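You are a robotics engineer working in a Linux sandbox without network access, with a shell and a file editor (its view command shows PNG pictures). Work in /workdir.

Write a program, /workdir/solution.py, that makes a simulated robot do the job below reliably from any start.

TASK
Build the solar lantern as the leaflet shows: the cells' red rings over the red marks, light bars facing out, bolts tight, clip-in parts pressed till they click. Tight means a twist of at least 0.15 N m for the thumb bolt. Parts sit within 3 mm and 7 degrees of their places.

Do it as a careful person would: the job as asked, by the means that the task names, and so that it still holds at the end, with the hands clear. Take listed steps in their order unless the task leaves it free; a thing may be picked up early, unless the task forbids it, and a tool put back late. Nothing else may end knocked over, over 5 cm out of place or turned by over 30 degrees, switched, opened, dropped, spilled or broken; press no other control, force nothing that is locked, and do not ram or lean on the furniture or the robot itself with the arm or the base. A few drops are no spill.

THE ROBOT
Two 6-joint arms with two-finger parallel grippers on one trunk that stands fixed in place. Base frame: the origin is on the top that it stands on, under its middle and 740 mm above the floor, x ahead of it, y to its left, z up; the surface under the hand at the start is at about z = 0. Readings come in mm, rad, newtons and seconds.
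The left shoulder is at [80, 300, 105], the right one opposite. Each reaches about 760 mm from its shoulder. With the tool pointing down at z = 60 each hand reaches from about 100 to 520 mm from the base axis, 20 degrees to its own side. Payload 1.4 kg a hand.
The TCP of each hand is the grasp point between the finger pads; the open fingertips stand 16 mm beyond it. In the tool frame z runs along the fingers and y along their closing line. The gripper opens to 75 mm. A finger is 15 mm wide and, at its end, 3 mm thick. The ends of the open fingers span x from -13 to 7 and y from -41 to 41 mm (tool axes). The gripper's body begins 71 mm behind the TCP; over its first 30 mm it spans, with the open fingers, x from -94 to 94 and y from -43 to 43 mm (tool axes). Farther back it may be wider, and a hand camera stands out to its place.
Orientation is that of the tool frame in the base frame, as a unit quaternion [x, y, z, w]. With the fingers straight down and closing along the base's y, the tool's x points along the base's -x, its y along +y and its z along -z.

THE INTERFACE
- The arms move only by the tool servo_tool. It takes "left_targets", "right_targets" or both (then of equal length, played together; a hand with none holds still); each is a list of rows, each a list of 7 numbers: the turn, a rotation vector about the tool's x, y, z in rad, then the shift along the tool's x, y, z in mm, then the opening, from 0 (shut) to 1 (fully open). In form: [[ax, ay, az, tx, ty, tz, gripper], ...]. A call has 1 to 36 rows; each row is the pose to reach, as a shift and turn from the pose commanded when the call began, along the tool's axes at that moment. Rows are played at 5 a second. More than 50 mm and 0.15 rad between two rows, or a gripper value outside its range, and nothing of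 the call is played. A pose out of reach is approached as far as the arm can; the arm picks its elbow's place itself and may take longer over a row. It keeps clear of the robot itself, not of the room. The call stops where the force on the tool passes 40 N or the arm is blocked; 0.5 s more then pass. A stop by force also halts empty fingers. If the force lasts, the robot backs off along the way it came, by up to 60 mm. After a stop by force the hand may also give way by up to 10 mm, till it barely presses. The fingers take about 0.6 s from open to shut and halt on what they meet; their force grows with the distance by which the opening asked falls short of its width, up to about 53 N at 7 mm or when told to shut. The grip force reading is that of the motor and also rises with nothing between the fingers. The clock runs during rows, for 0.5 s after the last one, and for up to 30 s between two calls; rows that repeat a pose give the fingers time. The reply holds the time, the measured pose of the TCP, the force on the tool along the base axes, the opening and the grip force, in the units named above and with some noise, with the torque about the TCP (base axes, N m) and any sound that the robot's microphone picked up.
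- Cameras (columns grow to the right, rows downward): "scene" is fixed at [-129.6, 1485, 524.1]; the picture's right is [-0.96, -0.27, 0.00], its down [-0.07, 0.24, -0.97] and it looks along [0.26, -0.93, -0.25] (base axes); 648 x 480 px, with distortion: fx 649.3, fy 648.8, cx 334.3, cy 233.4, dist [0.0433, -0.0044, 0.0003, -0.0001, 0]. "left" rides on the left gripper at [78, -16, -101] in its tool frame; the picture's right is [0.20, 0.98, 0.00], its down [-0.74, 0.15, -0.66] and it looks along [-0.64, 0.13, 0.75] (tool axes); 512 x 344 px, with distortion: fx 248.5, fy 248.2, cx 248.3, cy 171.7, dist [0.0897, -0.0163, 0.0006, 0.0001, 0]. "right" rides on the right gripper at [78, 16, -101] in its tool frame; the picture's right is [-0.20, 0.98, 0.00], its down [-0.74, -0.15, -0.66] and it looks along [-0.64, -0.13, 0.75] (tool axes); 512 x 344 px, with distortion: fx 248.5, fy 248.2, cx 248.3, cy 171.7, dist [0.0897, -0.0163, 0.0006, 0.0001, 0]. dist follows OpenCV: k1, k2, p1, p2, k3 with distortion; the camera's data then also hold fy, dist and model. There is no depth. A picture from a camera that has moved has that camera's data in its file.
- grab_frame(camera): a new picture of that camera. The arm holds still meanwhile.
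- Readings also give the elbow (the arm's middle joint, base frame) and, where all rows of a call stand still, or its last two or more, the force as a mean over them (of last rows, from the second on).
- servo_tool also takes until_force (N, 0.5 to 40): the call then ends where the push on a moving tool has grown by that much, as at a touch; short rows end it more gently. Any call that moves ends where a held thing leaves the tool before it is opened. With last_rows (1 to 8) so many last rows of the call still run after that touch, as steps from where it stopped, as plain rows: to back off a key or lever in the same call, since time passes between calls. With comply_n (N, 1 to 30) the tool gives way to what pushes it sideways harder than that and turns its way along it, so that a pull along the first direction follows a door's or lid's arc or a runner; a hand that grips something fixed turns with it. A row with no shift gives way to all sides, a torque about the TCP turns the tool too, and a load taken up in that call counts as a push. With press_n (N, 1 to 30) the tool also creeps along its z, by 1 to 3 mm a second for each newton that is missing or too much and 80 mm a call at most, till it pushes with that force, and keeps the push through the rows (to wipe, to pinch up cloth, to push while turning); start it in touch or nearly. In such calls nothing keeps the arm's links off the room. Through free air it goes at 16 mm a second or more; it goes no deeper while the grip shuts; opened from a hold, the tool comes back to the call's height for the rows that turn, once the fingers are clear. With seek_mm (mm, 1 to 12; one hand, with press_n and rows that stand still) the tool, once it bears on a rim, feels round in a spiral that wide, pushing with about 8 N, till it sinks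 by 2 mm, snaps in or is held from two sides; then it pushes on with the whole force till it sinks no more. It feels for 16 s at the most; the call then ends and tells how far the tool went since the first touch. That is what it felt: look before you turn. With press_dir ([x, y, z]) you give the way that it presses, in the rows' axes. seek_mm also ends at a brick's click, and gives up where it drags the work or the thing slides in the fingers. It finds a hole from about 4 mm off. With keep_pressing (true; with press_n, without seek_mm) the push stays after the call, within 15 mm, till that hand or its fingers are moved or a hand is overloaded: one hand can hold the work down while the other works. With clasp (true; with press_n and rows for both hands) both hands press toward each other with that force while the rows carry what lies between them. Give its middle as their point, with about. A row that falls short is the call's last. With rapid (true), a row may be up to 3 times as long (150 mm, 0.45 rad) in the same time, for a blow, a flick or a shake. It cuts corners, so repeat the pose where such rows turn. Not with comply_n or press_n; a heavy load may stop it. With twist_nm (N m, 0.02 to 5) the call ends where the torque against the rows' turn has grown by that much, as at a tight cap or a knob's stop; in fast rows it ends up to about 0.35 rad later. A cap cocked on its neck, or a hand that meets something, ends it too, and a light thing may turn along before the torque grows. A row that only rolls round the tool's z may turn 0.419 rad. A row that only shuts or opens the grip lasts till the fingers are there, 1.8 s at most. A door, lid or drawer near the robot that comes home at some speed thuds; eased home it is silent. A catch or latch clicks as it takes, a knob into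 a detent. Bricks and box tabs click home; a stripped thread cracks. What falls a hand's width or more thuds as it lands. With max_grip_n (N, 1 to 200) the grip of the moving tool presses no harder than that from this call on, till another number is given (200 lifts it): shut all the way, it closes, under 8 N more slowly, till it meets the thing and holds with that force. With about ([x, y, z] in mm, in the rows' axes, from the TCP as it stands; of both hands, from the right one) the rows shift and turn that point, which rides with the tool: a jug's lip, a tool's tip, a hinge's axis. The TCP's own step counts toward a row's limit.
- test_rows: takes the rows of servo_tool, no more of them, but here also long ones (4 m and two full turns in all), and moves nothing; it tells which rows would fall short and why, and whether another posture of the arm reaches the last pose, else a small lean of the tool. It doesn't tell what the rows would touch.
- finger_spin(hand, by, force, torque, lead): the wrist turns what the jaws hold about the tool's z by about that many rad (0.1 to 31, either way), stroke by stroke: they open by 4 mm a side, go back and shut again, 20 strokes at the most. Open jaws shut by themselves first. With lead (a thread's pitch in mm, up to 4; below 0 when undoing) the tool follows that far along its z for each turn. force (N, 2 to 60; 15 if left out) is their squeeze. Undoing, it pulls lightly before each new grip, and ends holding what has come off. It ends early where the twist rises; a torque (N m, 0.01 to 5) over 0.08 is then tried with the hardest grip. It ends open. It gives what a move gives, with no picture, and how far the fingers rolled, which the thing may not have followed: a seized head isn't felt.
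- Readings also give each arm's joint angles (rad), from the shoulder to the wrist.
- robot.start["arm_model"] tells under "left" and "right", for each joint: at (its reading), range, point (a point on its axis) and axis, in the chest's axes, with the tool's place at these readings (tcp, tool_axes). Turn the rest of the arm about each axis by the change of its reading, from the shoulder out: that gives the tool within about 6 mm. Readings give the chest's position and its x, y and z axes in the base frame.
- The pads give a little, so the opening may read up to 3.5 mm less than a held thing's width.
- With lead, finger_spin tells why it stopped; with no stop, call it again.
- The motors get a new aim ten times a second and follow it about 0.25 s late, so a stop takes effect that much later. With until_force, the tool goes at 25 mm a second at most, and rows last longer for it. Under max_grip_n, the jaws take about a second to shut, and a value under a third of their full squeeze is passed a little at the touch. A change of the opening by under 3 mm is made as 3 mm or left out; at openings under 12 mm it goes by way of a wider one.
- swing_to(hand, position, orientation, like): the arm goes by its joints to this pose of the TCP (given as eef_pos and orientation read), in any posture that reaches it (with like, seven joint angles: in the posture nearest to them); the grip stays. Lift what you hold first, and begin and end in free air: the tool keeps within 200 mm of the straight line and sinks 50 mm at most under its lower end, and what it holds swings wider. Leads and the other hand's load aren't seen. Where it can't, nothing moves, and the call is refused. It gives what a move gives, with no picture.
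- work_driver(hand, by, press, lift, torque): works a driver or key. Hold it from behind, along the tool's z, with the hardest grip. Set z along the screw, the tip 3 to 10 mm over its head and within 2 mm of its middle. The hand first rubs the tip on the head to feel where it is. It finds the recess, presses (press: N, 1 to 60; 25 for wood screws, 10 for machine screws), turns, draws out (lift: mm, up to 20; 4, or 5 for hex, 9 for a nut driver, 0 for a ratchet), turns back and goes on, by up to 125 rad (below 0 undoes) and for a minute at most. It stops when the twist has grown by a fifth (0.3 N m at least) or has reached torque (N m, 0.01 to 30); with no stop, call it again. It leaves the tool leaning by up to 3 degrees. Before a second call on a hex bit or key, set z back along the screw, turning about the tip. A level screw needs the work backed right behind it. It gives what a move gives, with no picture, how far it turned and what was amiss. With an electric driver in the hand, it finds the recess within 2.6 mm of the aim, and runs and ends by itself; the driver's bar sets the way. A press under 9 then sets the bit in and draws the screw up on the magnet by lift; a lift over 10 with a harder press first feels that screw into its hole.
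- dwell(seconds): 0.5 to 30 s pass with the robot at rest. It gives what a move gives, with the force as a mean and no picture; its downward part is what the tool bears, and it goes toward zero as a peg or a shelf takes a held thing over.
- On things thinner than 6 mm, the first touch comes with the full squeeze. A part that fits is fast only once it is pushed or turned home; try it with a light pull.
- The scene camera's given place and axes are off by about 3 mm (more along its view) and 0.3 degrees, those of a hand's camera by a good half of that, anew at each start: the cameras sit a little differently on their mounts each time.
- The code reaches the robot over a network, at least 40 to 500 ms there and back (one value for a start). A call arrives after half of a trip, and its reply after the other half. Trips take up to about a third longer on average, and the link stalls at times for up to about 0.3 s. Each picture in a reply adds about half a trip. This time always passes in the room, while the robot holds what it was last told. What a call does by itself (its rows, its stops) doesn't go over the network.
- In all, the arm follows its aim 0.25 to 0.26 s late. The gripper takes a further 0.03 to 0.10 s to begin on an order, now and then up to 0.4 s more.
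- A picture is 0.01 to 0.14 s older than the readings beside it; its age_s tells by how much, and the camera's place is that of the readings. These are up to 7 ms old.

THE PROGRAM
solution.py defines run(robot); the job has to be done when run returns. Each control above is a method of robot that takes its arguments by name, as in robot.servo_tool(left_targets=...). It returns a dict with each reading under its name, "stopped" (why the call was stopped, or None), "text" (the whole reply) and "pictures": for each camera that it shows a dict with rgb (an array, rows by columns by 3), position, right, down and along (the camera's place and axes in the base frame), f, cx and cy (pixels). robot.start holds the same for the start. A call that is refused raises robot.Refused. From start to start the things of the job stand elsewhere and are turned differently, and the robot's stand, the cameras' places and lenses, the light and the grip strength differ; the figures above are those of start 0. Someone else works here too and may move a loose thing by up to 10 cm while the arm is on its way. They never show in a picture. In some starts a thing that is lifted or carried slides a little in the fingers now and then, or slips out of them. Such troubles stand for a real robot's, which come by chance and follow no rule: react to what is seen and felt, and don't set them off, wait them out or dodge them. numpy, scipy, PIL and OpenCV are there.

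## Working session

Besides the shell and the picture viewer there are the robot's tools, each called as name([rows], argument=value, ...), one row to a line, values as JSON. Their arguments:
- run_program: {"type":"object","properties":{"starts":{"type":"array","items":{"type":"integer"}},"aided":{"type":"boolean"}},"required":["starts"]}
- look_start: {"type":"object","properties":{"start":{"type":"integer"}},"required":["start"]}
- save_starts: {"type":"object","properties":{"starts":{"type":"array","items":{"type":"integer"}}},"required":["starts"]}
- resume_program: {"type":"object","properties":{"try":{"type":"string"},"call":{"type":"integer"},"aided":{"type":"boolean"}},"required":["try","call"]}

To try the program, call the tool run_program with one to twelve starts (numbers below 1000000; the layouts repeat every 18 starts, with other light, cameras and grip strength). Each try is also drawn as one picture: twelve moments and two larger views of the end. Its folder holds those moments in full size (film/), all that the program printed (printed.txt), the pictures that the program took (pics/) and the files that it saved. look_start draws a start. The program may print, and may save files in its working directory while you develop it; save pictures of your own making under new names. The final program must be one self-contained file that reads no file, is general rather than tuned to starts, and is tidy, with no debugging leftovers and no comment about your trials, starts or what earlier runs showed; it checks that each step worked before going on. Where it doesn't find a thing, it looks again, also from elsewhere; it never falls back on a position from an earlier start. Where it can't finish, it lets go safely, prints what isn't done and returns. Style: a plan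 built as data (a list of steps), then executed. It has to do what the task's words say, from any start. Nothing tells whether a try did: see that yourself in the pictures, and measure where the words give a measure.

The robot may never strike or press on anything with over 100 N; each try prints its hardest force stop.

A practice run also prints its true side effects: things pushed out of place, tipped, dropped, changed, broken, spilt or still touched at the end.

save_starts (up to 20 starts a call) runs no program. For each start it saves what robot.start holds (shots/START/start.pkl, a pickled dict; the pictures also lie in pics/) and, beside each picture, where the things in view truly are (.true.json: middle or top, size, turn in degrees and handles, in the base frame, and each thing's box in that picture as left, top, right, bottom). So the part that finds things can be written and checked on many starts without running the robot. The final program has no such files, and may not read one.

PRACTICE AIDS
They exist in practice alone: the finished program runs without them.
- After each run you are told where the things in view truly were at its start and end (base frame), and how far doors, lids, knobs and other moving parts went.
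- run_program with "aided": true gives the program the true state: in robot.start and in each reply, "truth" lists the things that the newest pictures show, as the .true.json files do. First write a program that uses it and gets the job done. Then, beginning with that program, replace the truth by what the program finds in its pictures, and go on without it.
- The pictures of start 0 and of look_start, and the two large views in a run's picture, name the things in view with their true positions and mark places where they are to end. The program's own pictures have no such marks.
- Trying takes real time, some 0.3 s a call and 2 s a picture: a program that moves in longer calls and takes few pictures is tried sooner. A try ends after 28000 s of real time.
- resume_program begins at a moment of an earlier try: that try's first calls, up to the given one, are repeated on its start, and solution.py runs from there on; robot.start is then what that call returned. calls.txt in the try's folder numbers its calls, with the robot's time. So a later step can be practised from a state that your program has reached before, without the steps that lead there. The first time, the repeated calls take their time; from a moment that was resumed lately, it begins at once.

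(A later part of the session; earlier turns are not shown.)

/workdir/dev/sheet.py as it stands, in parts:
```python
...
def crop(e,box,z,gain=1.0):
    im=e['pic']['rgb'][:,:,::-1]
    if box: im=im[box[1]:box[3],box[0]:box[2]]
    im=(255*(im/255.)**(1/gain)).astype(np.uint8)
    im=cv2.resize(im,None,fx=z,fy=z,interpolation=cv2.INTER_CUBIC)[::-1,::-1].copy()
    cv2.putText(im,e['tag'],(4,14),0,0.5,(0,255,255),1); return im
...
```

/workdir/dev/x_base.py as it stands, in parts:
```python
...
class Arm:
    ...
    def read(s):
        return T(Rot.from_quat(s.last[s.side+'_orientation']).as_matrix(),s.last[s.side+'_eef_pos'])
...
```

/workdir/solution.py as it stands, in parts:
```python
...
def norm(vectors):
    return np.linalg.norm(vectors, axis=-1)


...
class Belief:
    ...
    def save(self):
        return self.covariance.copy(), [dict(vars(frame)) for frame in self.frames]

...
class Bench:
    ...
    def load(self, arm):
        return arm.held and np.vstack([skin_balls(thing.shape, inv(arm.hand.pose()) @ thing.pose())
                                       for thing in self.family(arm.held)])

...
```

View /tmp/a.png

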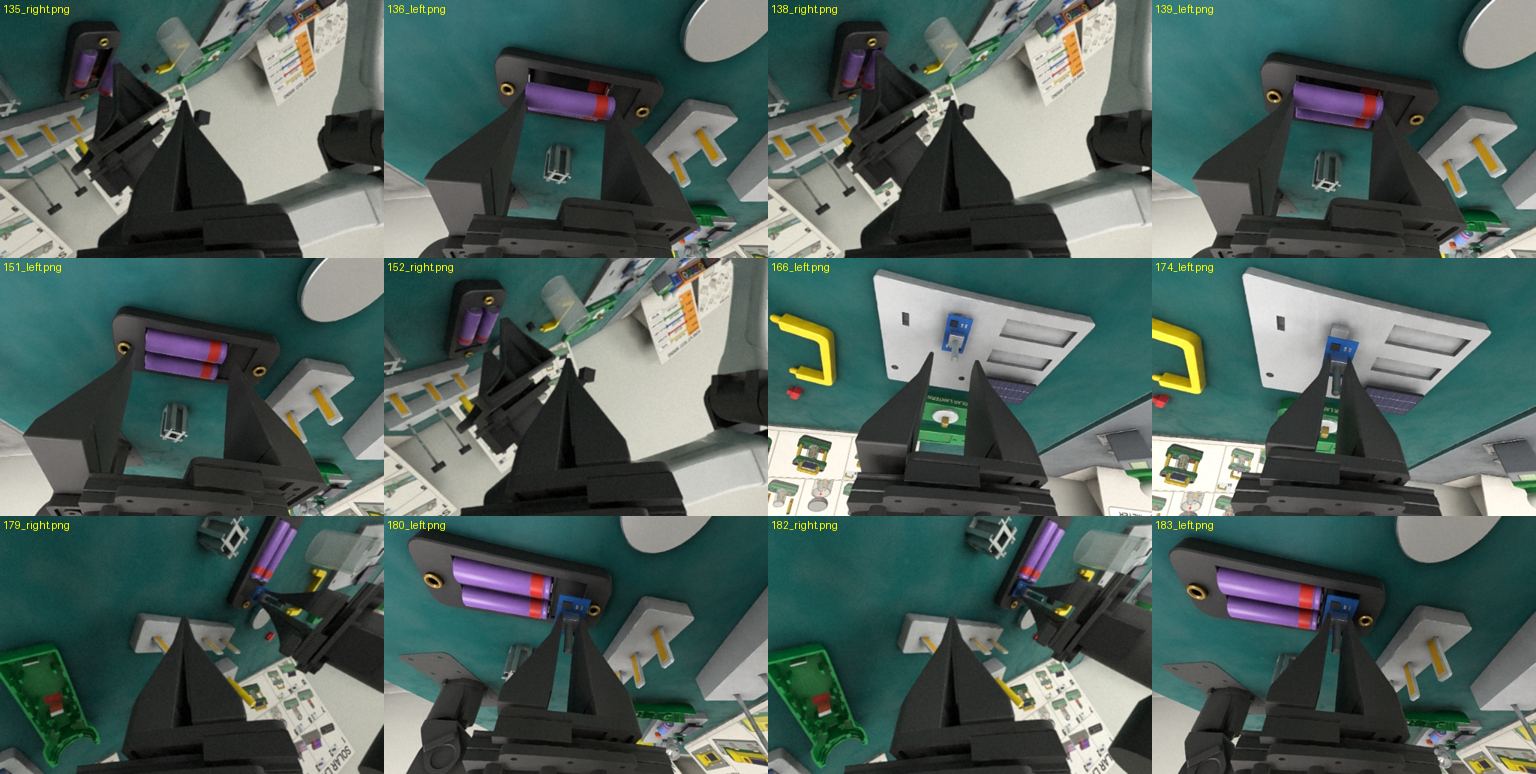

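View /tmp/b.png

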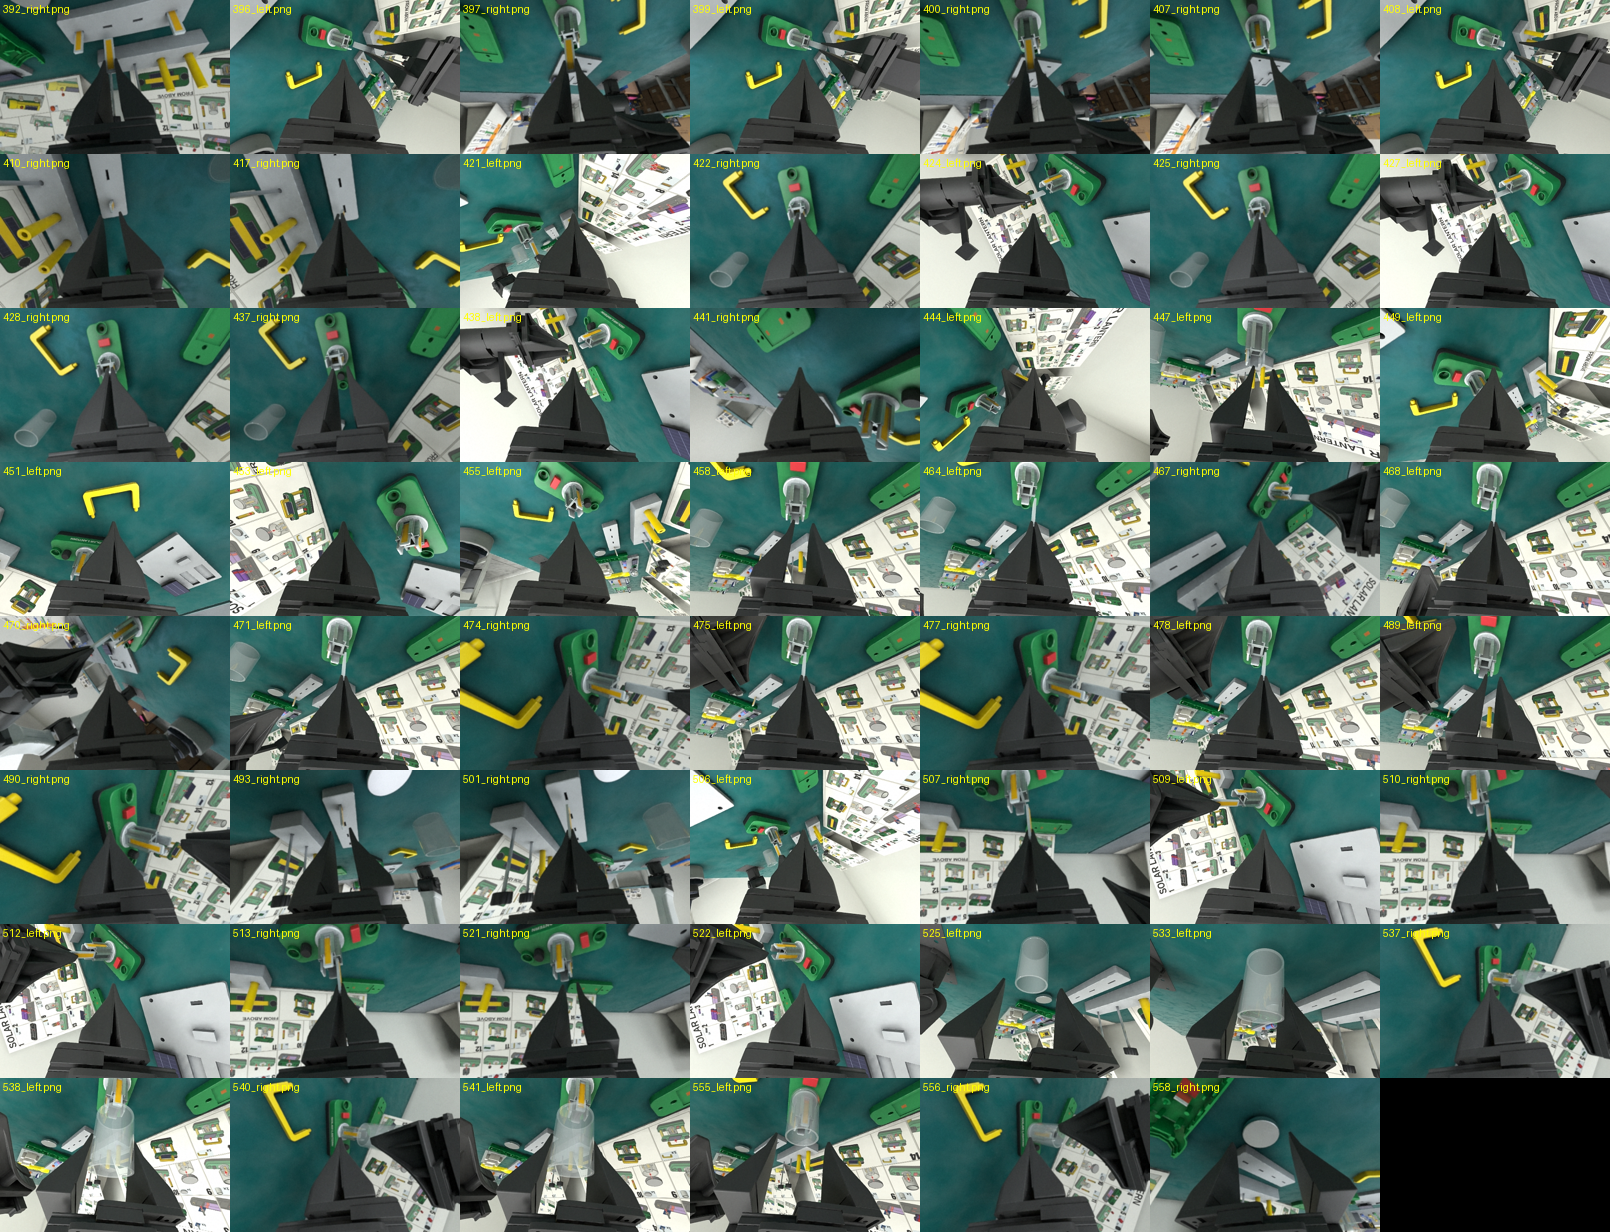

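```bash
cd /workdir; grep -n -i -E "trial|practice|truth|aided|debug|\bstart [0-9]|\brun [0-9]|earlier|todo|xxx|open\(|pickle|imwrite|np\.load|\.save\(|sleep|print\(" solution.py; echo; sed -n 1,40p solution.py; python - <<'P'
import ast,collections,re
src=open('/workdir/solution.py').read(); t=ast.parse(src)
names=collections.Counter(re.findall(r'[A-Za-z_]\w*',src))
defs=[n.name for n in ast.walk(t) if isinstance(n,(ast.FunctionDef,ast.ClassDef))]
glob=[x.id for n in t.body if isinstance(n,ast.Assign) for g in n.targets for x in ast.walk(g) if isinstance(x,ast.Name)]
imps=[(a.asname or a.name).split('.')[0] for n in t.body if isinstance(n,(ast.Import,ast.ImportFrom)) for a in n.names]
print('unused:',[d for d in defs+glob+imps if names[d]==1])
print('long lines:',sum(len(l)>132 for l in src.splitlines()), max(map(len,src.splitlines())))
P
```

```text
502:        """How well each edge point fits the picture if it lies at pixels (trials x points x 2)."""
1447:        trials = []
1460:                trials.append((merit, place, twist, doubt))
1462:        for _, place, twist, doubt in sorted(trials, key=lambda trial: -trial[0])[:3]:
1493:        best, before = (0.58, None, None), self.belief.save()
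1510:                    best = merit, self.belief.save(), point
1535:        views, before, middle, trials = self.best_views(views, thing, 3), self.belief.save(), thing.middle(), []
1547:            trials.append((error, number, self.belief.save()))
1549:        _, number, belief = min(trials)
2026:            trial = price + gap_costs(self.room.arm_gaps(arm, joints[rows], wide), 0.8)
2028:                trial[(shut[rows] < 3) & (self.without.arm_gaps(arm, joints[rows], wide + 6) > shut[rows] + 0.5)] = np.inf
2029:            better = trial < costs[rows]
2030:            costs[rows], openings[rows] = np.minimum(trial, costs[rows]), np.where(better, wide, openings[rows])
2064:            trial = price + gap_costs(self.room.arm_gaps(arm, arm.joints_for(tools[rows]), wide), 0.5) if len(rows) else 0
2065:            better = trial < costs[rows]
2066:            costs[rows], openings[rows] = np.minimum(trial, costs[rows]), np.where(better, wide, openings[rows])
2417:                before = self.belief.save()
3437:            print(f'{name}: {setback}; trying again', flush=True)
3473:        print(f'Stopped: {trouble}')
3476:    print('Not done: ' + ', '.join(undone) if undone else 'The lantern is built.')

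"""Builds the solar lantern with two arms.

PLAN, near the end, lists the steps. The hands' cameras find the parts by their colours and outlines, and one shared
belief keeps track of the parts and of the arms' errors. Each step is checked by sight, touch or sound, and is tried
again after a setback.
"""
import contextlib
import copy
import functools
import itertools
import re
from collections import Counter, namedtuple

import cv2
import numpy as np
from scipy.linalg import block_diag
from scipy.ndimage import distance_transform_edt, gaussian_filter1d, map_coordinates
from scipy.sparse.csgraph import dijkstra
from scipy.spatial import ConvexHull
from scipy.spatial.distance import cdist
from scipy.spatial.transform import Rotation

# ---------------------------------------------------------------- geometry
# Lengths are in mm. Poses are 4 x 4 matrices. Twists are (shift, turn in rad).

DEG = np.pi / 180
EX, EY, EZ = np.eye(3)


def turn(vector):
    return cv2.Rodrigues(np.asarray(vector, float))[0]


def turn_of(rotation):
    return Rotation.from_matrix(rotation).as_rotvec()


def pose(rotation=None, at=(0, 0, 0)):
    out = np.eye(4)
    if rotation is not None:
unused: ['__len__']
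long lines: 4 135
```

run_program(starts=[111,130,114,117,118,119,121,125,132,109], aided=false)

```text
start 111: the program ran to its end; ended at 2255 s after 1047 calls; force stops 0; side effects: none; picture: runs/053_start111/film.png
truly, at the start (base frame, mm): lantern foot middle [328.0, -99.0, 10.0], turned -167.0 degrees; dimmer board middle [257.0, 109.0, 37.0], turned -92.0 degrees; lantern deck middle [412.0, 170.0, 20.0], turned -88.0 degrees; lamp core middle [190.0, -77.0, 19.0], turned -72.0 degrees; light bar middle [336.0, -197.0, 29.0], turned -97.0 degrees; light bar middle [332.0, -239.0, 29.0], turned -97.0 degrees; light bar middle [327.0, -281.0, 29.0], turned -97.0 degrees; light bar middle [322.0, -322.0, 29.0], turned -97.0 degrees; lantern globe middle [333.0, -410.0, 37.0], turned 34.0 degrees; mirror disc middle [456.0, -4.0, 9.0], turned -53.0 degrees; lantern pillar middle [482.0, -216.0, 54.0], turned -95.0 degrees; lantern pillar middle [477.0, -264.0, 54.0], turned -95.0 degrees; lantern roof middle [505.0, 133.0, 8.0], turned -89.0 degrees; lantern cell middle [246.0, 185.0, 16.0], turned -92.0 degrees; lantern cell middle [282.0, 184.0, 16.0], turned 88.0 degrees; dimmer knob middle [189.0, 5.0, 8.0], turned 141.0 degrees
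truly, at the end (base frame, mm): lantern foot middle [291.0, -45.0, 10.0], turned -41.0 degrees; lantern deck middle [291.0, -45.0, 35.0], turned -41.0 degrees; lamp core middle [291.0, -46.0, 59.0], turned -41.0 degrees; lantern globe middle [292.0, -45.0, 72.0], turned 111.0 degrees; lantern pillar middle [246.0, -6.0, 79.0], turned -56.0 degrees; lantern roof middle [291.0, -45.0, 125.0], turned -41.0 degrees; port stopper middle [263.0, -20.0, 37.0], turned 139.0 degrees; thumb bolt middle [246.0, -6.0, 77.0], turned -49.0 degrees; thumb bolt middle [337.0, -84.0, 77.0], turned -86.0 degrees; wide solar panel middle [291.0, -45.0, 133.0], turned -41.0 degrees; lantern handle middle [291.0, -45.0, 150.0], turned -40.0 degrees; light bar holder middle [329.0, -260.0, 9.0], turned -97.0 degrees; green torch shell middle [358.0, -501.0, 11.0], turned -2.0 degrees; bolt holder middle [475.0, -291.0, 16.0], turned -95.0 degrees; lantern parts holder middle [290.0, 132.0, 10.0], turned -92.0 degrees; torch cell middle [423.0, -597.0, 18.0], turned 90.0 degrees
light bar 3: the bar does not lie in the fingers as planned; trying again
light bar 3: the bar does not lie in the fingers as planned; trying again
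The lantern is built.

start 130: the program ran to its end; ended at 1898 s after 977 calls; force stops 0; side effects: none; picture: runs/053_start130/film.png
truly, at the start (base frame, mm): lantern foot middle [308.0, -71.0, 10.0], turned -28.0 degrees; lantern deck middle [428.0, 118.0, 20.0], turned -92.0 degrees; lamp core middle [217.0, -223.0, 19.0], turned 69.0 degrees; light bar middle [370.0, -186.0, 29.0], turned -90.0 degrees; light bar middle [369.0, -228.0, 29.0], turned -90.0 degrees; light bar middle [369.0, -270.0, 29.0], turned -90.0 degrees; light bar middle [369.0, -312.0, 29.0], turned -90.0 degrees; mirror disc middle [177.0, -85.0, 9.0], turned -56.0 degrees; lantern pillar middle [478.0, -142.0, 54.0], turned -90.0 degrees; lantern pillar middle [477.0, -190.0, 54.0], turned -90.0 degrees; lantern roof middle [509.0, 105.0, 8.0], turned -90.0 degrees; lantern cell middle [276.0, 192.0, 16.0], turned 58.0 degrees; dimmer knob middle [453.0, -350.0, 8.0], turned 58.0 degrees; port stopper middle [445.0, 245.0, 6.0], turned 37.0 degrees; thumb bolt middle [478.0, -241.0, 74.0], turned -90.0 degrees; thumb bolt middle [478.0, -293.0, 74.0], turned -90.0 degrees
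truly, at the end (base frame, mm): lantern foot middle [307.0, -76.0, 10.0], turned -31.0 degrees; lantern deck middle [308.0, -76.0, 35.0], turned -31.0 degrees; lamp core middle [307.0, -76.0, 59.0], turned 149.0 degrees; light bar middle [302.0, -86.0, 70.0], turned -31.0 degrees; light bar middle [317.0, -82.0, 70.0], turned 59.0 degrees; light bar middle [313.0, -67.0, 70.0], turned 149.0 degrees; light bar middle [298.0, -71.0, 70.0], turned -121.0 degrees; lantern globe middle [308.0, -76.0, 72.0], turned -130.0 degrees; mirror disc middle [307.0, -77.0, 109.0], turned 159.0 degrees; lantern pillar middle [256.0, -45.0, 79.0], turned -62.0 degrees; lantern pillar middle [359.0, -107.0, 79.0], turned 180.0 degrees; lantern roof middle [307.0, -76.0, 125.0], turned -31.0 degrees; dimmer knob middle [340.0, -96.0, 44.0], turned -123.0 degrees; port stopper middle [275.0, -57.0, 37.0], turned 149.0 degrees; thumb bolt middle [256.0, -45.0, 77.0], turned -94.0 degrees; thumb bolt middle [359.0, -107.0, 77.0], turned -85.0 degrees
The lantern is built.

start 114: the program ran to its end; ended at 1958 s after 982 calls; force stops 0; side effects: none; picture: runs/053_start114/film.png
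truly, at the start (base frame, mm): lantern foot middle [319.0, -64.0, 10.0], turned -124.0 degrees; lantern deck middle [427.0, 146.0, 20.0], turned -93.0 degrees; lamp core middle [405.0, -405.0, 19.0], turned 68.0 degrees; light bar middle [398.0, -187.0, 29.0], turned -99.0 degrees; light bar middle [391.0, -228.0, 29.0], turned -99.0 degrees; light bar middle [384.0, -270.0, 29.0], turned -99.0 degrees; light bar middle [377.0, -311.0, 29.0], turned -99.0 degrees; mirror disc middle [237.0, -203.0, 9.0], turned -4.0 degrees; lantern pillar middle [481.0, -191.0, 54.0], turned -95.0 degrees; lantern pillar middle [477.0, -239.0, 54.0], turned -95.0 degrees; lantern roof middle [505.0, 91.0, 8.0], turned -89.0 degrees; lantern cell middle [251.0, 170.0, 16.0], turned -90.0 degrees; lantern cell middle [287.0, 170.0, 16.0], turned 90.0 degrees; dimmer knob middle [316.0, -206.0, 8.0], turned 25.0 degrees; port stopper middle [437.0, -28.0, 6.0], turned 147.0 degrees; thumb bolt middle [474.0, -290.0, 74.0], turned -95.0 degrees
truly, at the end (base frame, mm): lantern foot middle [344.0, -66.0, 10.0], turned -18.0 degrees; lantern deck middle [344.0, -66.0, 35.0], turned -17.0 degrees; lamp core middle [344.0, -66.0, 59.0], turned 73.0 degrees; light bar middle [340.0, -76.0, 70.0], turned -17.0 degrees; light bar middle [354.0, -69.0, 70.0], turned 72.0 degrees; light bar middle [347.0, -55.0, 70.0], turned 163.0 degrees; light bar middle [333.0, -63.0, 70.0], turned -107.0 degrees; lantern globe middle [344.0, -66.0, 72.0], turned 5.0 degrees; mirror disc middle [344.0, -65.0, 109.0], turned -92.0 degrees; lantern pillar middle [286.0, -48.0, 79.0], turned -63.0 degrees; lantern pillar middle [401.0, -84.0, 79.0], turned -168.0 degrees; lantern roof middle [344.0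, -66.0, 125.0], turned -18.0 degrees; dimmer knob middle [380.0, -77.0, 44.0], turned -21.0 degrees; port stopper middle [307.0, -55.0, 37.0], turned 163.0 degrees; thumb bolt middle [286.0, -48.0, 77.0], turned -97.0 degrees; thumb bolt middle [401.0, -84.0, 77.0], turned -92.0 degrees
The lantern is built.

start 117: the program ran to its end; ended at 2468 s after 1130 calls; force stops 0; side effects: none; picture: runs/053_start117/film.png
truly, at the start (base frame, mm): lantern foot middle [365.0, 296.0, 10.0], turned 157.0 degrees; dimmer board middle [265.0, 494.0, 37.0], turned -90.0 degrees; lantern deck middle [416.0, 613.0, 20.0], turned -82.0 degrees; lamp core middle [173.0, 419.0, 19.0], turned -19.0 degrees; light bar middle [322.0, 132.0, 29.0], turned -64.0 degrees; light bar middle [340.0, 94.0, 29.0], turned -64.0 degrees; light bar middle [359.0, 56.0, 29.0], turned -64.0 degrees; light bar middle [378.0, 19.0, 29.0], turned -64.0 degrees; lantern globe middle [136.0, 41.0, 37.0], turned 23.0 degrees; mirror disc middle [222.0, 124.0, 9.0], turned 48.0 degrees; lantern pillar middle [458.0, 192.0, 54.0], turned -92.0 degrees; lantern pillar middle [456.0, 144.0, 54.0], turned -92.0 degrees; lantern roof middle [558.0, 497.0, 8.0], turned -70.0 degrees; lantern cell middle [251.0, 570.0, 16.0], turned -90.0 degrees; lantern cell middle [287.0, 570.0, 16.0], turned 90.0 degrees; dimmer knob middle [401.0, 441.0, 8.0], turned 94.0 degrees
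truly, at the end (base frame, mm): lantern foot middle [258.0, 221.0, 10.0], turned 160.0 degrees; lantern deck middle [259.0, 221.0, 35.0], turned 160.0 degrees; lamp core middle [259.0, 221.0, 59.0], turned -110.0 degrees; light bar middle [248.0, 225.0, 70.0], turned -110.0 degrees; light bar middle [255.0, 211.0, 70.0], turned -20.0 degrees; lantern globe middle [259.0, 221.0, 72.0], turned 79.0 degrees; mirror disc middle [259.0, 221.0, 109.0], turned 100.0 degrees; lantern pillar middle [315.0, 201.0, 79.0], turned -94.0 degrees; lantern pillar middle [202.0, 242.0, 79.0], turned 11.0 degrees; lantern roof middle [259.0, 222.0, 125.0], turned 160.0 degrees; dimmer knob middle [223.0, 234.0, 44.0], turned -11.0 degrees; port stopper middle [294.0, 208.0, 37.0], turned 159.0 degrees; thumb bolt middle [315.0, 200.0, 77.0], turned -127.0 degrees; thumb bolt middle [202.0, 242.0, 77.0], turned -81.0 degrees; wide solar panel middle [259.0, 222.0, 133.0], turned 160.0 degrees; lantern handle middle [259.0, 222.0, 150.0], turned 160.0 degrees
light bar 3: the bar is not where it was; trying again
The lantern is built.

start 118: the program ran to its end; ended at 1998 s after 1014 calls; force stops 0; side effects: none; picture: runs/053_start118/film.png
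truly, at the start (base frame, mm): lantern foot middle [376.0, 58.0, 10.0], turned -86.0 degrees; dimmer board middle [196.0, 151.0, 37.0], turned -78.0 degrees; lantern deck middle [399.0, 229.0, 20.0], turned -75.0 degrees; lamp core middle [492.0, -270.0, 19.0], turned 143.0 degrees; light bar middle [412.0, -148.0, 29.0], turned -94.0 degrees; light bar middle [409.0, -190.0, 29.0], turned -94.0 degrees; light bar middle [406.0, -232.0, 29.0], turned -94.0 degrees; light bar middle [403.0, -274.0, 29.0], turned -94.0 degrees; lantern globe middle [483.0, 66.0, 37.0], turned -102.0 degrees; mirror disc middle [279.0, -81.0, 9.0], turned 126.0 degrees; lantern pillar middle [500.0, -51.0, 54.0], turned -91.0 degrees; lantern pillar middle [500.0, -99.0, 54.0], turned -91.0 degrees; lantern roof middle [510.0, 188.0, 8.0], turned -92.0 degrees; lantern cell middle [167.0, 222.0, 16.0], turned -78.0 degrees; lantern cell middle [203.0, 230.0, 16.0], turned 102.0 degrees; dimmer knob middle [276.0, -153.0, 8.0], turned 15.0 degrees
truly, at the end (base frame, mm): lantern foot middle [318.0, 25.0, 10.0], turned 160.0 degrees; lantern deck middle [318.0, 25.0, 35.0], turned 160.0 degrees; lamp core middle [319.0, 25.0, 59.0], turned -20.0 degrees; light bar middle [322.0, 35.0, 70.0], turned 160.0 degrees; light bar middle [308.0, 29.0, 70.0], turned -110.0 degrees; lantern globe middle [319.0, 25.0, 72.0], turned -48.0 degrees; mirror disc middle [319.0, 25.0, 109.0], turned 136.0 degrees; lantern pillar middle [375.0, 5.0, 79.0], turned -35.0 degrees; lantern pillar middle [262.0, 45.0, 79.0], turned -50.0 degrees; lantern roof middle [318.0, 25.0, 125.0], turned -20.0 degrees; dimmer knob middle [282.0, 37.0, 44.0], turned -164.0 degrees; port stopper middle [354.0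, 12.0, 37.0], turned -19.0 degrees; thumb bolt middle [375.0, 4.0, 77.0], turned -94.0 degrees; thumb bolt middle [262.0, 45.0, 77.0], turned -79.0 degrees; wide solar panel middle [318.0, 25.0, 133.0], turned -20.0 degrees; lantern handle middle [318.0, 25.0, 150.0], turned 160.0 degrees
globe: the globe is not where it was; trying again
The lantern is built.

start 119: the program ran to its end; ended at 2038 s after 945 calls; force stops 0; side effects: none; picture: runs/053_start119/film.png
truly, at the start (base frame, mm): lantern foot middle [290.0, 21.0, 10.0], turned 1.0 degrees; dimmer board middle [265.0, 206.0, 37.0], turned -87.0 degrees; lantern deck middle [422.0, 198.0, 20.0], turned -90.0 degrees; lamp core middle [415.0, 85.0, 19.0], turned -52.0 degrees; light bar middle [337.0, -159.0, 29.0], turned -90.0 degrees; light bar middle [336.0, -201.0, 29.0], turned -90.0 degrees; light bar middle [336.0, -243.0, 29.0], turned -90.0 degrees; light bar middle [336.0, -285.0, 29.0], turned -90.0 degrees; lantern globe middle [106.0, -71.0, 37.0], turned 133.0 degrees; lantern pillar middle [447.0, -80.0, 54.0], turned -84.0 degrees; lantern pillar middle [452.0, -128.0, 54.0], turned -84.0 degrees; lantern roof middle [507.0, 214.0, 8.0], turned -92.0 degrees; lantern cell middle [247.0, 281.0, 16.0], turned -87.0 degrees; lantern cell middle [283.0, 283.0, 16.0], turned 93.0 degrees; dimmer knob middle [382.0, -55.0, 8.0], turned -15.0 degrees; port stopper middle [410.0, 34.0, 6.0], turned -113.0 degrees
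truly, at the end (base frame, mm): lantern foot middle [291.0, 22.0, 10.0], turned 1.0 degrees; lantern deck middle [291.0, 21.0, 35.0], turned 1.0 degrees; lamp core middle [291.0, 22.0, 59.0], turned -89.0 degrees; light bar middle [291.0, 33.0, 70.0], turned -179.0 degrees; light bar middle [280.0, 22.0, 70.0], turned -89.0 degrees; lantern globe middle [291.0, 21.0, 72.0], turned -46.0 degrees; mirror disc middle [291.0, 22.0, 109.0], turned -108.0 degrees; lantern pillar middle [231.0, 20.0, 79.0], turned -59.0 degrees; lantern pillar middle [351.0, 22.0, 79.0], turned 75.0 degrees; lantern roof middle [291.0, 21.0, 125.0], turned 1.0 degrees; dimmer knob middle [328.0, 22.0, 44.0], turned 20.0 degrees; port stopper middle [253.0, 21.0, 37.0], turned -179.0 degrees; thumb bolt middle [231.0, 21.0, 77.0], turned -74.0 degrees; thumb bolt middle [351.0, 23.0, 77.0], turned -80.0 degrees; wide solar panel middle [291.0, 21.0, 133.0], turned 1.0 degrees; lantern handle middle [291.0, 21.0, 150.0], turned -180.0 degrees
The lantern is built.

start 121: the program ran to its end; ended at 2329 s after 1006 calls; force stops 0; side effects: none; picture: runs/053_start121/film.png
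truly, at the start (base frame, mm): lantern foot middle [275.0, 298.0, 10.0], turned -97.0 degrees; dimmer board middle [220.0, 474.0, 37.0], turned -91.0 degrees; lantern deck middle [376.0, 469.0, 20.0], turned -92.0 degrees; light bar middle [307.0, 113.0, 29.0], turned -88.0 degrees; light bar middle [308.0, 72.0, 29.0], turned -88.0 degrees; light bar middle [310.0, 30.0, 29.0], turned -88.0 degrees; light bar middle [311.0, -12.0, 29.0], turned -88.0 degrees; lantern globe middle [171.0, 207.0, 37.0], turned -83.0 degrees; mirror disc middle [130.0, -29.0, 9.0], turned -23.0 degrees; lantern pillar middle [429.0, 207.0, 54.0], turned -86.0 degrees; lantern pillar middle [432.0, 159.0, 54.0], turned -86.0 degrees; lantern roof middle [453.0, 442.0, 8.0], turned -92.0 degrees; lantern cell middle [207.0, 550.0, 16.0], turned -91.0 degrees; lantern cell middle [243.0, 550.0, 16.0], turned 89.0 degrees; dimmer knob middle [174.0, 357.0, 8.0], turned 76.0 degrees; port stopper middle [247.0, 184.0, 6.0], turned -180.0 degrees
truly, at the end (base frame, mm): lantern foot middle [205.0, 13.0, 10.0], turned -62.0 degrees; lantern deck middle [205.0, 13.0, 35.0], turned -62.0 degrees; lamp core middle [205.0, 14.0, 59.0], turned 27.0 degrees; light bar middle [195.0, 9.0, 70.0], turned -63.0 degrees; light bar middle [200.0, 23.0, 70.0], turned -153.0 degrees; lantern globe middle [205.0, 13.0, 72.0], turned -179.0 degrees; lantern pillar middle [177.0, 66.0, 79.0], turned -137.0 degrees; lantern pillar middle [232.0, -40.0, 79.0], turned -63.0 degrees; lantern roof middle [205.0, 13.0, 125.0], turned 117.0 degrees; port stopper middle [187.0, 47.0, 37.0], turned 117.0 degrees; thumb bolt middle [177.0, 66.0, 77.0], turned -152.0 degrees; thumb bolt middle [233.0, -40.0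, 77.0], turned -147.0 degrees; wide solar panel middle [205.0, 13.0, 133.0], turned 117.0 degrees; lantern handle middle [205.0, 13.0, 150.0], turned -63.0 degrees; lantern parts holder middle [252.0, 497.0, 10.0], turned -91.0 degrees; reflector cup middle [409.0, -376.0, 38.0], turned -90.0 degrees
first cell: the cell slipped out of the fingers; trying again
lamp core: the core does not lie in the fingers as planned; trying again
roof: the roof does not lie in the fingers as planned; trying again
The lantern is built.

start 125: the program ran to its end; ended at 2050 s after 1054 calls; force stops 0; side effects: none; picture: runs/053_start125/film.png
truly, at the start (base frame, mm): lantern foot middle [201.0, -207.0, 10.0], turned -10.0 degrees; dimmer board middle [265.0, 94.0, 37.0], turned -90.0 degrees; lantern deck middle [454.0, 147.0, 20.0], turned -72.0 degrees; lamp core middle [419.0, -80.0, 19.0], turned -97.0 degrees; light bar middle [332.0, -235.0, 29.0], turned -85.0 degrees; light bar middle [335.0, -277.0, 29.0], turned -85.0 degrees; light bar middle [338.0, -319.0, 29.0], turned -85.0 degrees; light bar middle [342.0, -361.0, 29.0], turned -85.0 degrees; lantern globe middle [320.0, -93.0, 37.0], turned -108.0 degrees; mirror disc middle [205.0, -114.0, 9.0], turned 180.0 degrees; lantern pillar middle [457.0, -200.0, 54.0], turned -91.0 degrees; lantern pillar middle [456.0, -248.0, 54.0], turned -91.0 degrees; lantern roof middle [488.0, -76.0, 8.0], turned -92.0 degrees; lantern cell middle [251.0, 170.0, 16.0], turned -90.0 degrees; lantern cell middle [287.0, 170.0, 16.0], turned 90.0 degrees; dimmer knob middle [258.0, -66.0, 8.0], turned -113.0 degrees
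truly, at the end (base frame, mm): lantern foot middle [228.0, -189.0, 10.0], turned 7.0 degrees; lantern deck middle [228.0, -189.0, 35.0], turned 7.0 degrees; lamp core middle [228.0, -189.0, 59.0], turned -173.0 degrees; light bar middle [229.0, -200.0, 70.0], turned 7.0 degrees; light bar middle [239.0, -187.0, 70.0], turned 97.0 degrees; light bar middle [227.0, -178.0, 70.0], turned -173.0 degrees; light bar middle [217.0, -190.0, 70.0], turned -83.0 degrees; lantern globe middle [228.0, -189.0, 72.0], turned -146.0 degrees; mirror disc middle [228.0, -188.0, 109.0], turned 120.0 degrees; lantern pillar middle [169.0, -196.0, 79.0], turned -99.0 degrees; lantern pillar middle [288.0, -182.0, 79.0], turned -158.0 degrees; lantern roof middle [229.0, -189.0, 125.0], turned -173.0 degrees; dimmer knob middle [266.0, -184.0, 44.0], turned 143.0 degrees; port stopper middle [190.0, -193.0, 37.0], turned -173.0 degrees; thumb bolt middle [169.0, -196.0, 77.0], turned 149.0 degrees; thumb bolt middle [288.0, -181.0, 77.0], turned -93.0 degrees
The lantern is built.

start 132: the program ran to its end; ended at 2801 s after 1217 calls; force stops 0; side effects: none; picture: runs/053_start132/film.png
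truly, at the start (base frame, mm): lantern foot middle [319.0, -64.0, 10.0], turned -124.0 degrees; dimmer board middle [265.0, 94.0, 37.0], turned -90.0 degrees; lantern deck middle [427.0, 146.0, 20.0], turned -93.0 degrees; lamp core middle [405.0, -405.0, 19.0], turned 68.0 degrees; light bar middle [398.0, -187.0, 29.0], turned -99.0 degrees; light bar middle [391.0, -228.0, 29.0], turned -99.0 degrees; light bar middle [384.0, -270.0, 29.0], turned -99.0 degrees; light bar middle [377.0, -311.0, 29.0], turned -99.0 degrees; mirror disc middle [237.0, -203.0, 9.0], turned -4.0 degrees; lantern pillar middle [481.0, -191.0, 54.0], turned -95.0 degrees; lantern pillar middle [477.0, -239.0, 54.0], turned -95.0 degrees; lantern roof middle [505.0, 91.0, 8.0], turned -89.0 degrees; lantern cell middle [251.0, 170.0, 16.0], turned -90.0 degrees; lantern cell middle [287.0, 170.0, 16.0], turned 90.0 degrees; dimmer knob middle [316.0, -206.0, 8.0], turned 25.0 degrees; port stopper middle [437.0, -28.0, 6.0], turned 147.0 degrees
truly, at the end (base frame, mm): lantern foot middle [287.0, -83.0, 10.0], turned 127.0 degrees; lantern deck middle [287.0, -83.0, 35.0], turned 127.0 degrees; lamp core middle [287.0, -83.0, 59.0], turned 37.0 degrees; light bar middle [278.0, -89.0, 70.0], turned -53.0 degrees; light bar middle [294.0, -91.0, 70.0], turned 38.0 degrees; lantern globe middle [287.0, -83.0, 72.0], turned 3.0 degrees; mirror disc middle [287.0, -82.0, 109.0], turned -110.0 degrees; lantern pillar middle [323.0, -131.0, 79.0], turned 35.0 degrees; lantern pillar middle [251.0, -35.0, 79.0], turned -52.0 degrees; lantern roof middle [287.0, -83.0, 125.0], turned -53.0 degrees; dimmer knob middle [264.0, -53.0, 44.0], turned 111.0 degrees; port stopper middle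 [310.0, -114.0, 37.0], turned 127.0 degrees; thumb bolt middle [323.0, -131.0, 77.0], turned -133.0 degrees; thumb bolt middle [251.0, -35.0, 77.0], turned -78.0 degrees; wide solar panel middle [287.0, -83.0, 133.0], turned -53.0 degrees; lantern handle middle [287.0, -83.0, 150.0], turned 127.0 degrees
second cell: the cell slipped out of the fingers; trying again
port stopper: the stopper does not lie in the fingers as planned; trying again
port stopper: the stopper does not lie in the fingers as planned; trying again
The lantern is built.

start 109: the program ran to its end; ended at 2331 s after 1103 calls; force stops 0; side effects: none; picture: runs/053_start109/film.png
truly, at the start (base frame, mm): lantern foot middle [282.0, -100.0, 10.0], turned 101.0 degrees; dimmer board middle [260.0, 216.0, 37.0], turned -95.0 degrees; lantern deck middle [423.0, 264.0, 20.0], turned -80.0 degrees; lamp core middle [207.0, -171.0, 19.0], turned 76.0 degrees; light bar middle [367.0, -120.0, 29.0], turned -90.0 degrees; light bar middle [367.0, -162.0, 29.0], turned -90.0 degrees; light bar middle [367.0, -204.0, 29.0], turned -90.0 degrees; light bar middle [367.0, -246.0, 29.0], turned -90.0 degrees; lantern globe middle [155.0, 73.0, 37.0], turned 25.0 degrees; mirror disc middle [359.0, -319.0, 9.0], turned 177.0 degrees; lantern pillar middle [437.0, -100.0, 54.0], turned -80.0 degrees; lantern pillar middle [445.0, -147.0, 54.0], turned -80.0 degrees; lantern roof middle [510.0, 188.0, 8.0], turned -92.0 degrees; lantern cell middle [252.0, 293.0, 16.0], turned -95.0 degrees; lantern cell middle [288.0, 290.0, 16.0], turned 85.0 degrees; dimmer knob middle [277.0, -280.0, 8.0], turned 42.0 degrees
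truly, at the end (base frame, mm): lantern foot middle [395.0, 20.0, 10.0], turned 158.0 degrees; lantern deck middle [395.0, 20.0, 35.0], turned 158.0 degrees; lamp core middle [395.0, 20.0, 59.0], turned 157.0 degrees; light bar middle [399.0, 30.0, 70.0], turned 157.0 degrees; light bar middle [385.0, 24.0, 70.0], turned -113.0 degrees; lantern globe middle [395.0, 20.0, 72.0], turned 128.0 degrees; mirror disc middle [395.0, 21.0, 109.0], turned -9.0 degrees; lantern pillar middle [451.0, -2.0, 79.0], turned -37.0 degrees; lantern pillar middle [340.0, 42.0, 79.0], turned -111.0 degrees; lantern roof middle [395.0, 20.0, 125.0], turned -22.0 degrees; dimmer knob middle [360.0, 34.0, 44.0], turned -109.0 degrees; port stopper middle [430.0, 6.0, 37.0], turned 159.0 degrees; thumb bolt middle [451.0, -2.0, 77.0], turned -79.0 degrees; thumb bolt middle [339.0, 42.0, 77.0], turned -62.0 degrees; wide solar panel middle [395.0, 20.0, 133.0], turned 158.0 degrees; lantern handle middle [395.0, 20.0, 150.0], turned 158.0 degrees
The lantern is built.
```

```bash
cd /workdir; python dev/cells.py 053 "[(111,291,-45,-41),(130,307,-76,-31),(114,344,-66,-18),(117,258,221,160),(118,318,25,160),(119,291,22,1),(121,205,13,-62),(125,228,-189,7),(132,287,-83,127),(109,395,20,158)]"
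python - <<'P'
from PIL import Image, ImageDraw
import glob, json, numpy as np
E=[(111,291,-45),(130,307,-76),(114,344,-66),(117,258,221),(118,318,25),(119,291,22),(121,205,13),(125,228,-189),(132,287,-83),(109,395,20)]
W=320
im=Image.new('RGB',(5*W,4*W))
for i,(s,x,y) in enumerate(E):
    d=f'runs/053_start{s}'
    c=json.load(open(d+'/pics/000_scene.json')); w,h=Image.open(d+'/pics/000_scene.png').size
    q=np.array([c['right'],c['down'],c['along']])@(np.array([x,y,85.])-c['position'])
    u,v=q[:2]/q[2]*c['f']+[c['cx'],c['cy']]
    k=min(640/w,400/h); u=u*k+(640-w*k)/2; v=v*k+(400-h*k)/2; r=125*c['f']/q[2]*k
    a=Image.open(sorted(glob.glob(d+'/film/*'))[-1]).convert('RGB').crop((int(u-r),int(v-r),int(u+r),int(v+r))).resize((W,W),Image.LANCZOS)
    ImageDraw.Draw(a).text((4,4),str(s),fill=(255,255,0)); im.paste(a,(i%5*W,i//5*2*W))
    pics=sorted(glob.glob(d+'/pics/*.png'),key=lambda p:int(p.split('/')[-1].split('_')[0]))
    best=None
    for p in pics[-14:]:
        c=json.load(open(p[:-4]+'.json')); e=np.array([x,y,75.])-c['position']
        q=np.array([c['right'],c['down'],c['along']])@e
        if q[2]<50: continue
        u,v=q[:2]/q[2]*c['f']+[c['cx'],c['cy']]
        sc=np.hypot(e[0],e[1])/np.linalg.norm(e)-max(0,60-v)/80-max(0,v-150)/150-abs(u-256)/800
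        if best is None or sc>best[0]: best=(sc,p,u,v,100*c['f']/q[2])
    _,p,u,v,r=best
    a=Image.open(p).convert('RGB').crop((int(u-r),int(v-r),int(u+r),int(v+r))).resize((W,W),Image.LANCZOS)
    ImageDraw.Draw(a).text((4,4),f'{s} '+p.split('/')[-1],fill=(255,255,0)); im.paste(a,(i%5*W,(i//5*2+1)*W))
im.save('/tmp/h053.png')
P
for s in runs/052_start* runs/053_start*; do cmp -s solution.py $s/solution.py || echo "differs $s"; done; cmp solution.py bak/solution_052.py && echo same
```

```text
same
```

View /tmp/h053.png

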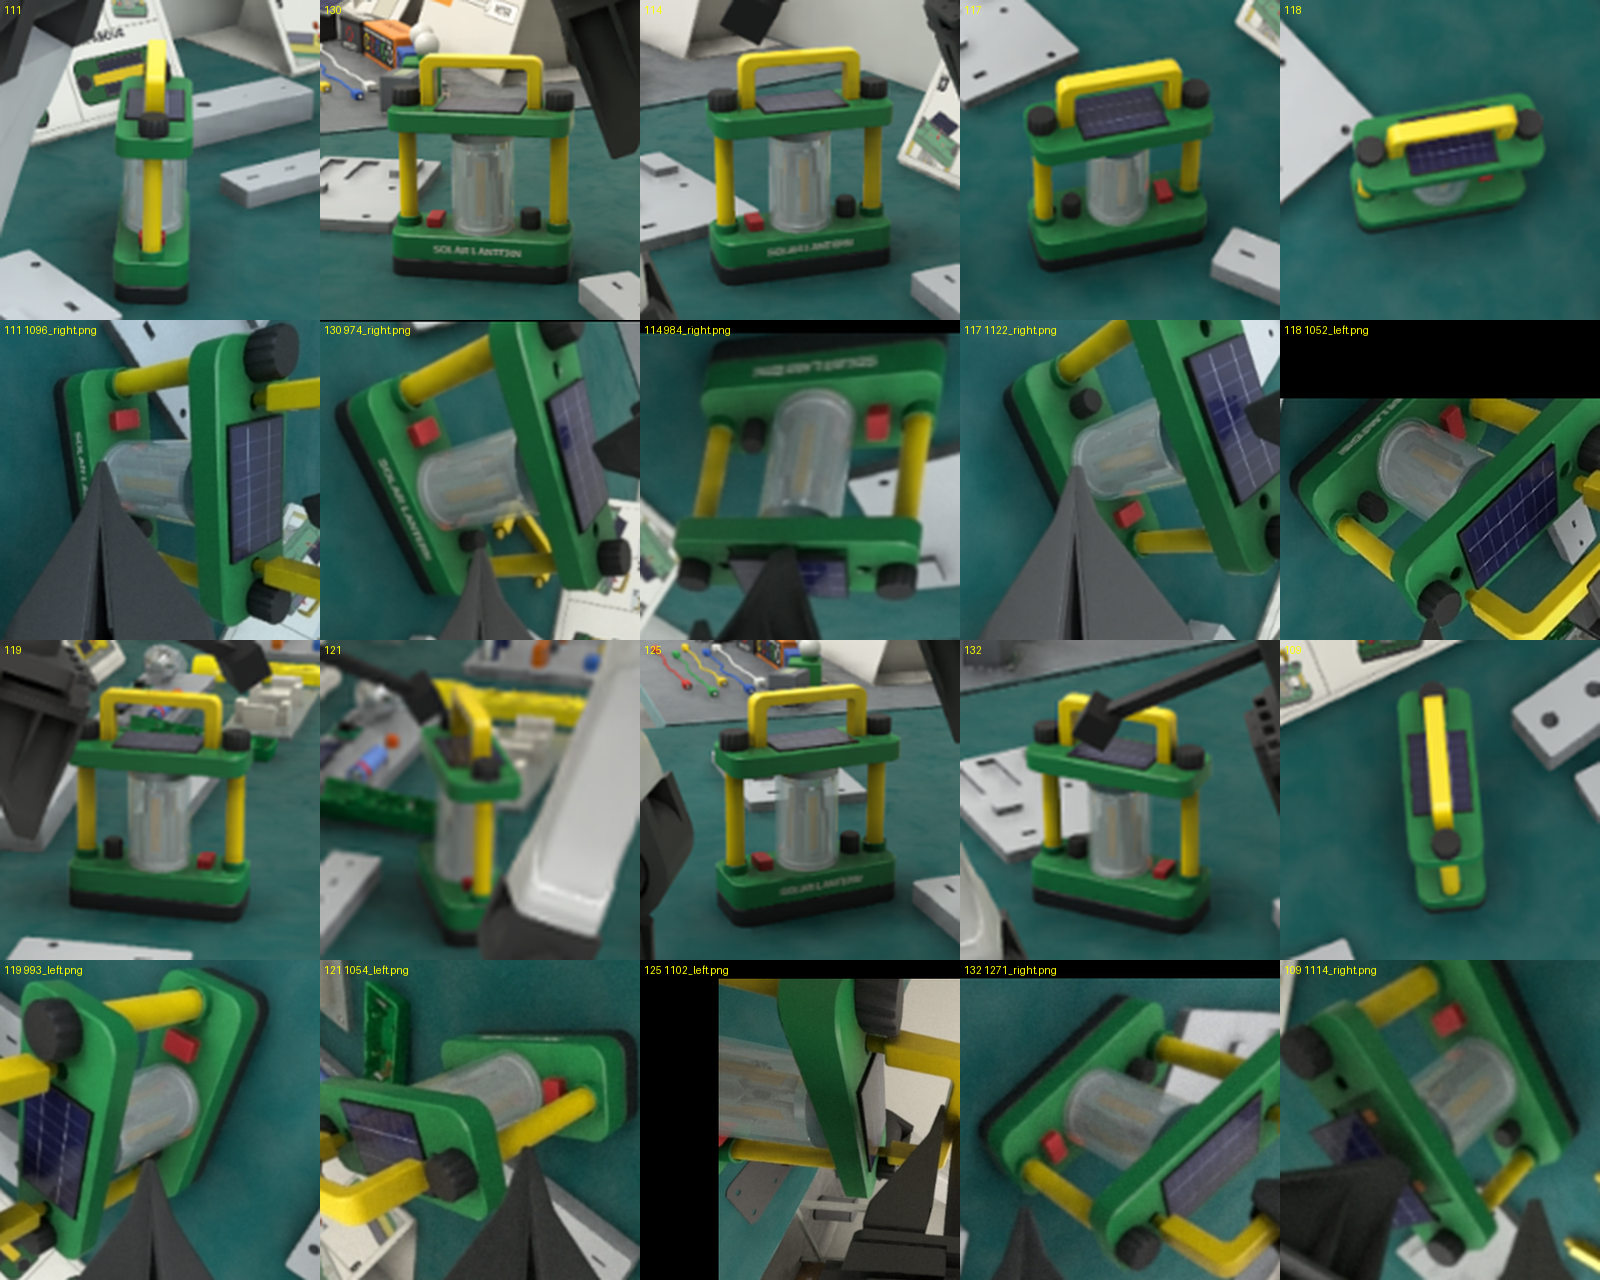

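View /tmp/cells.png

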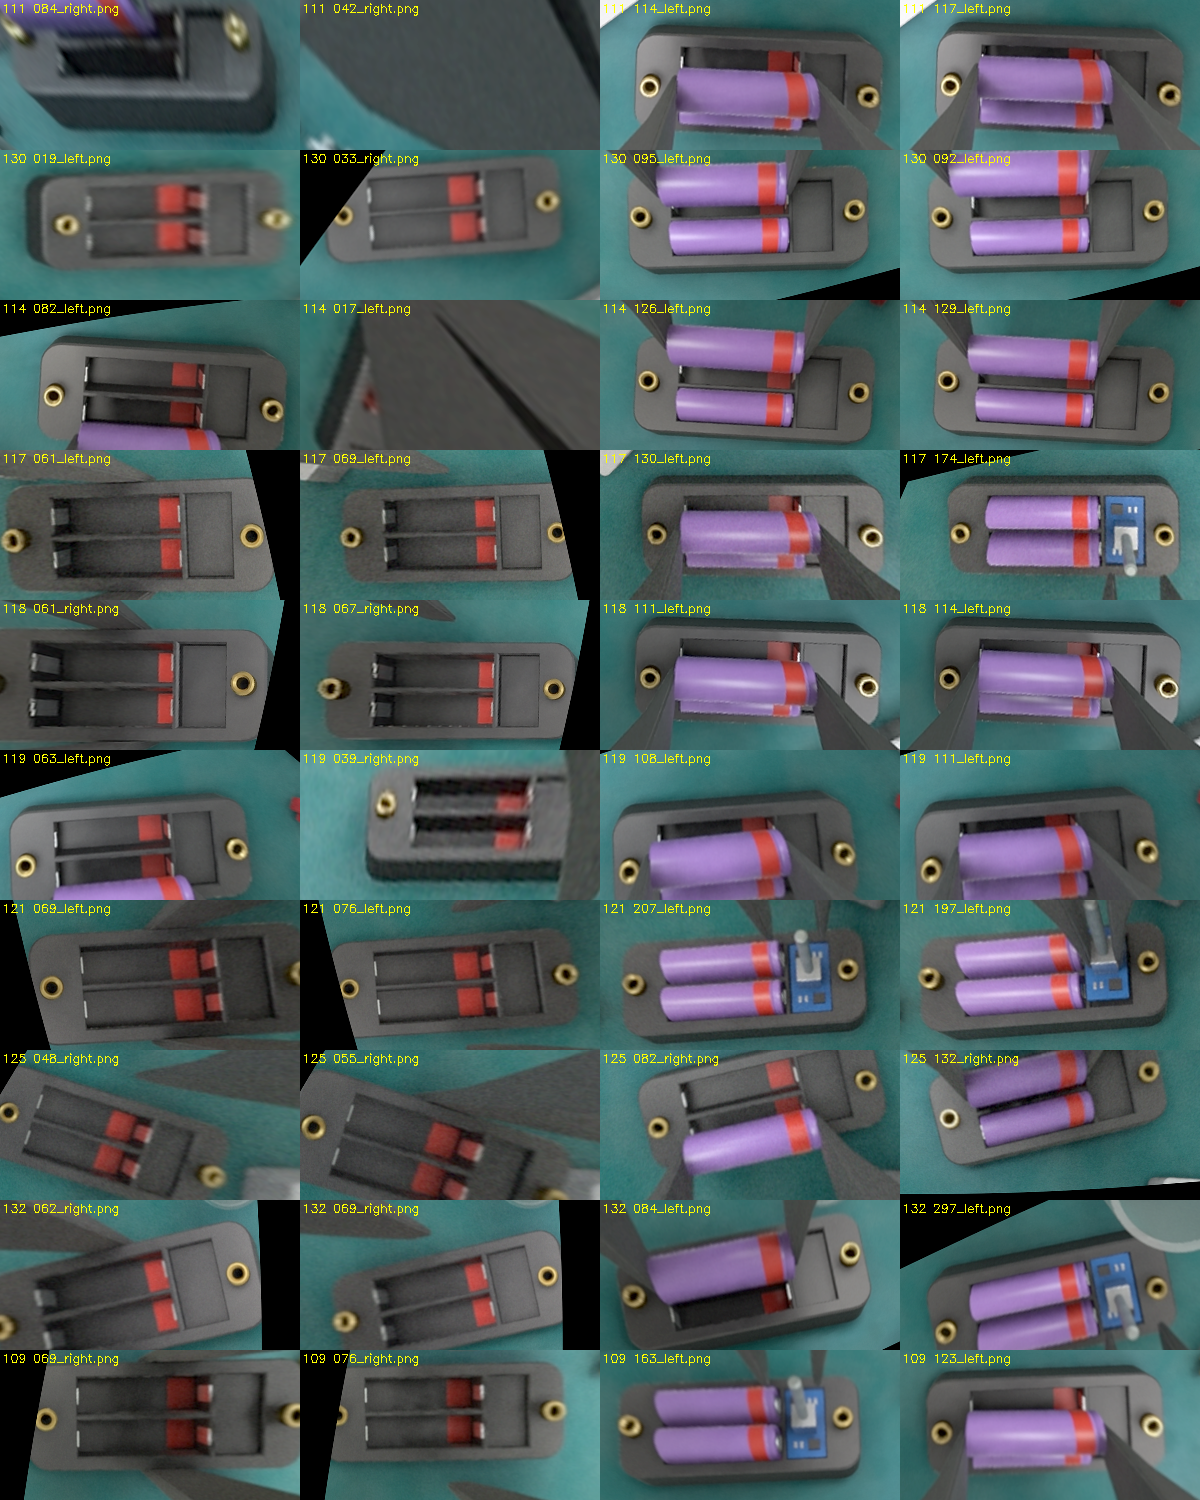

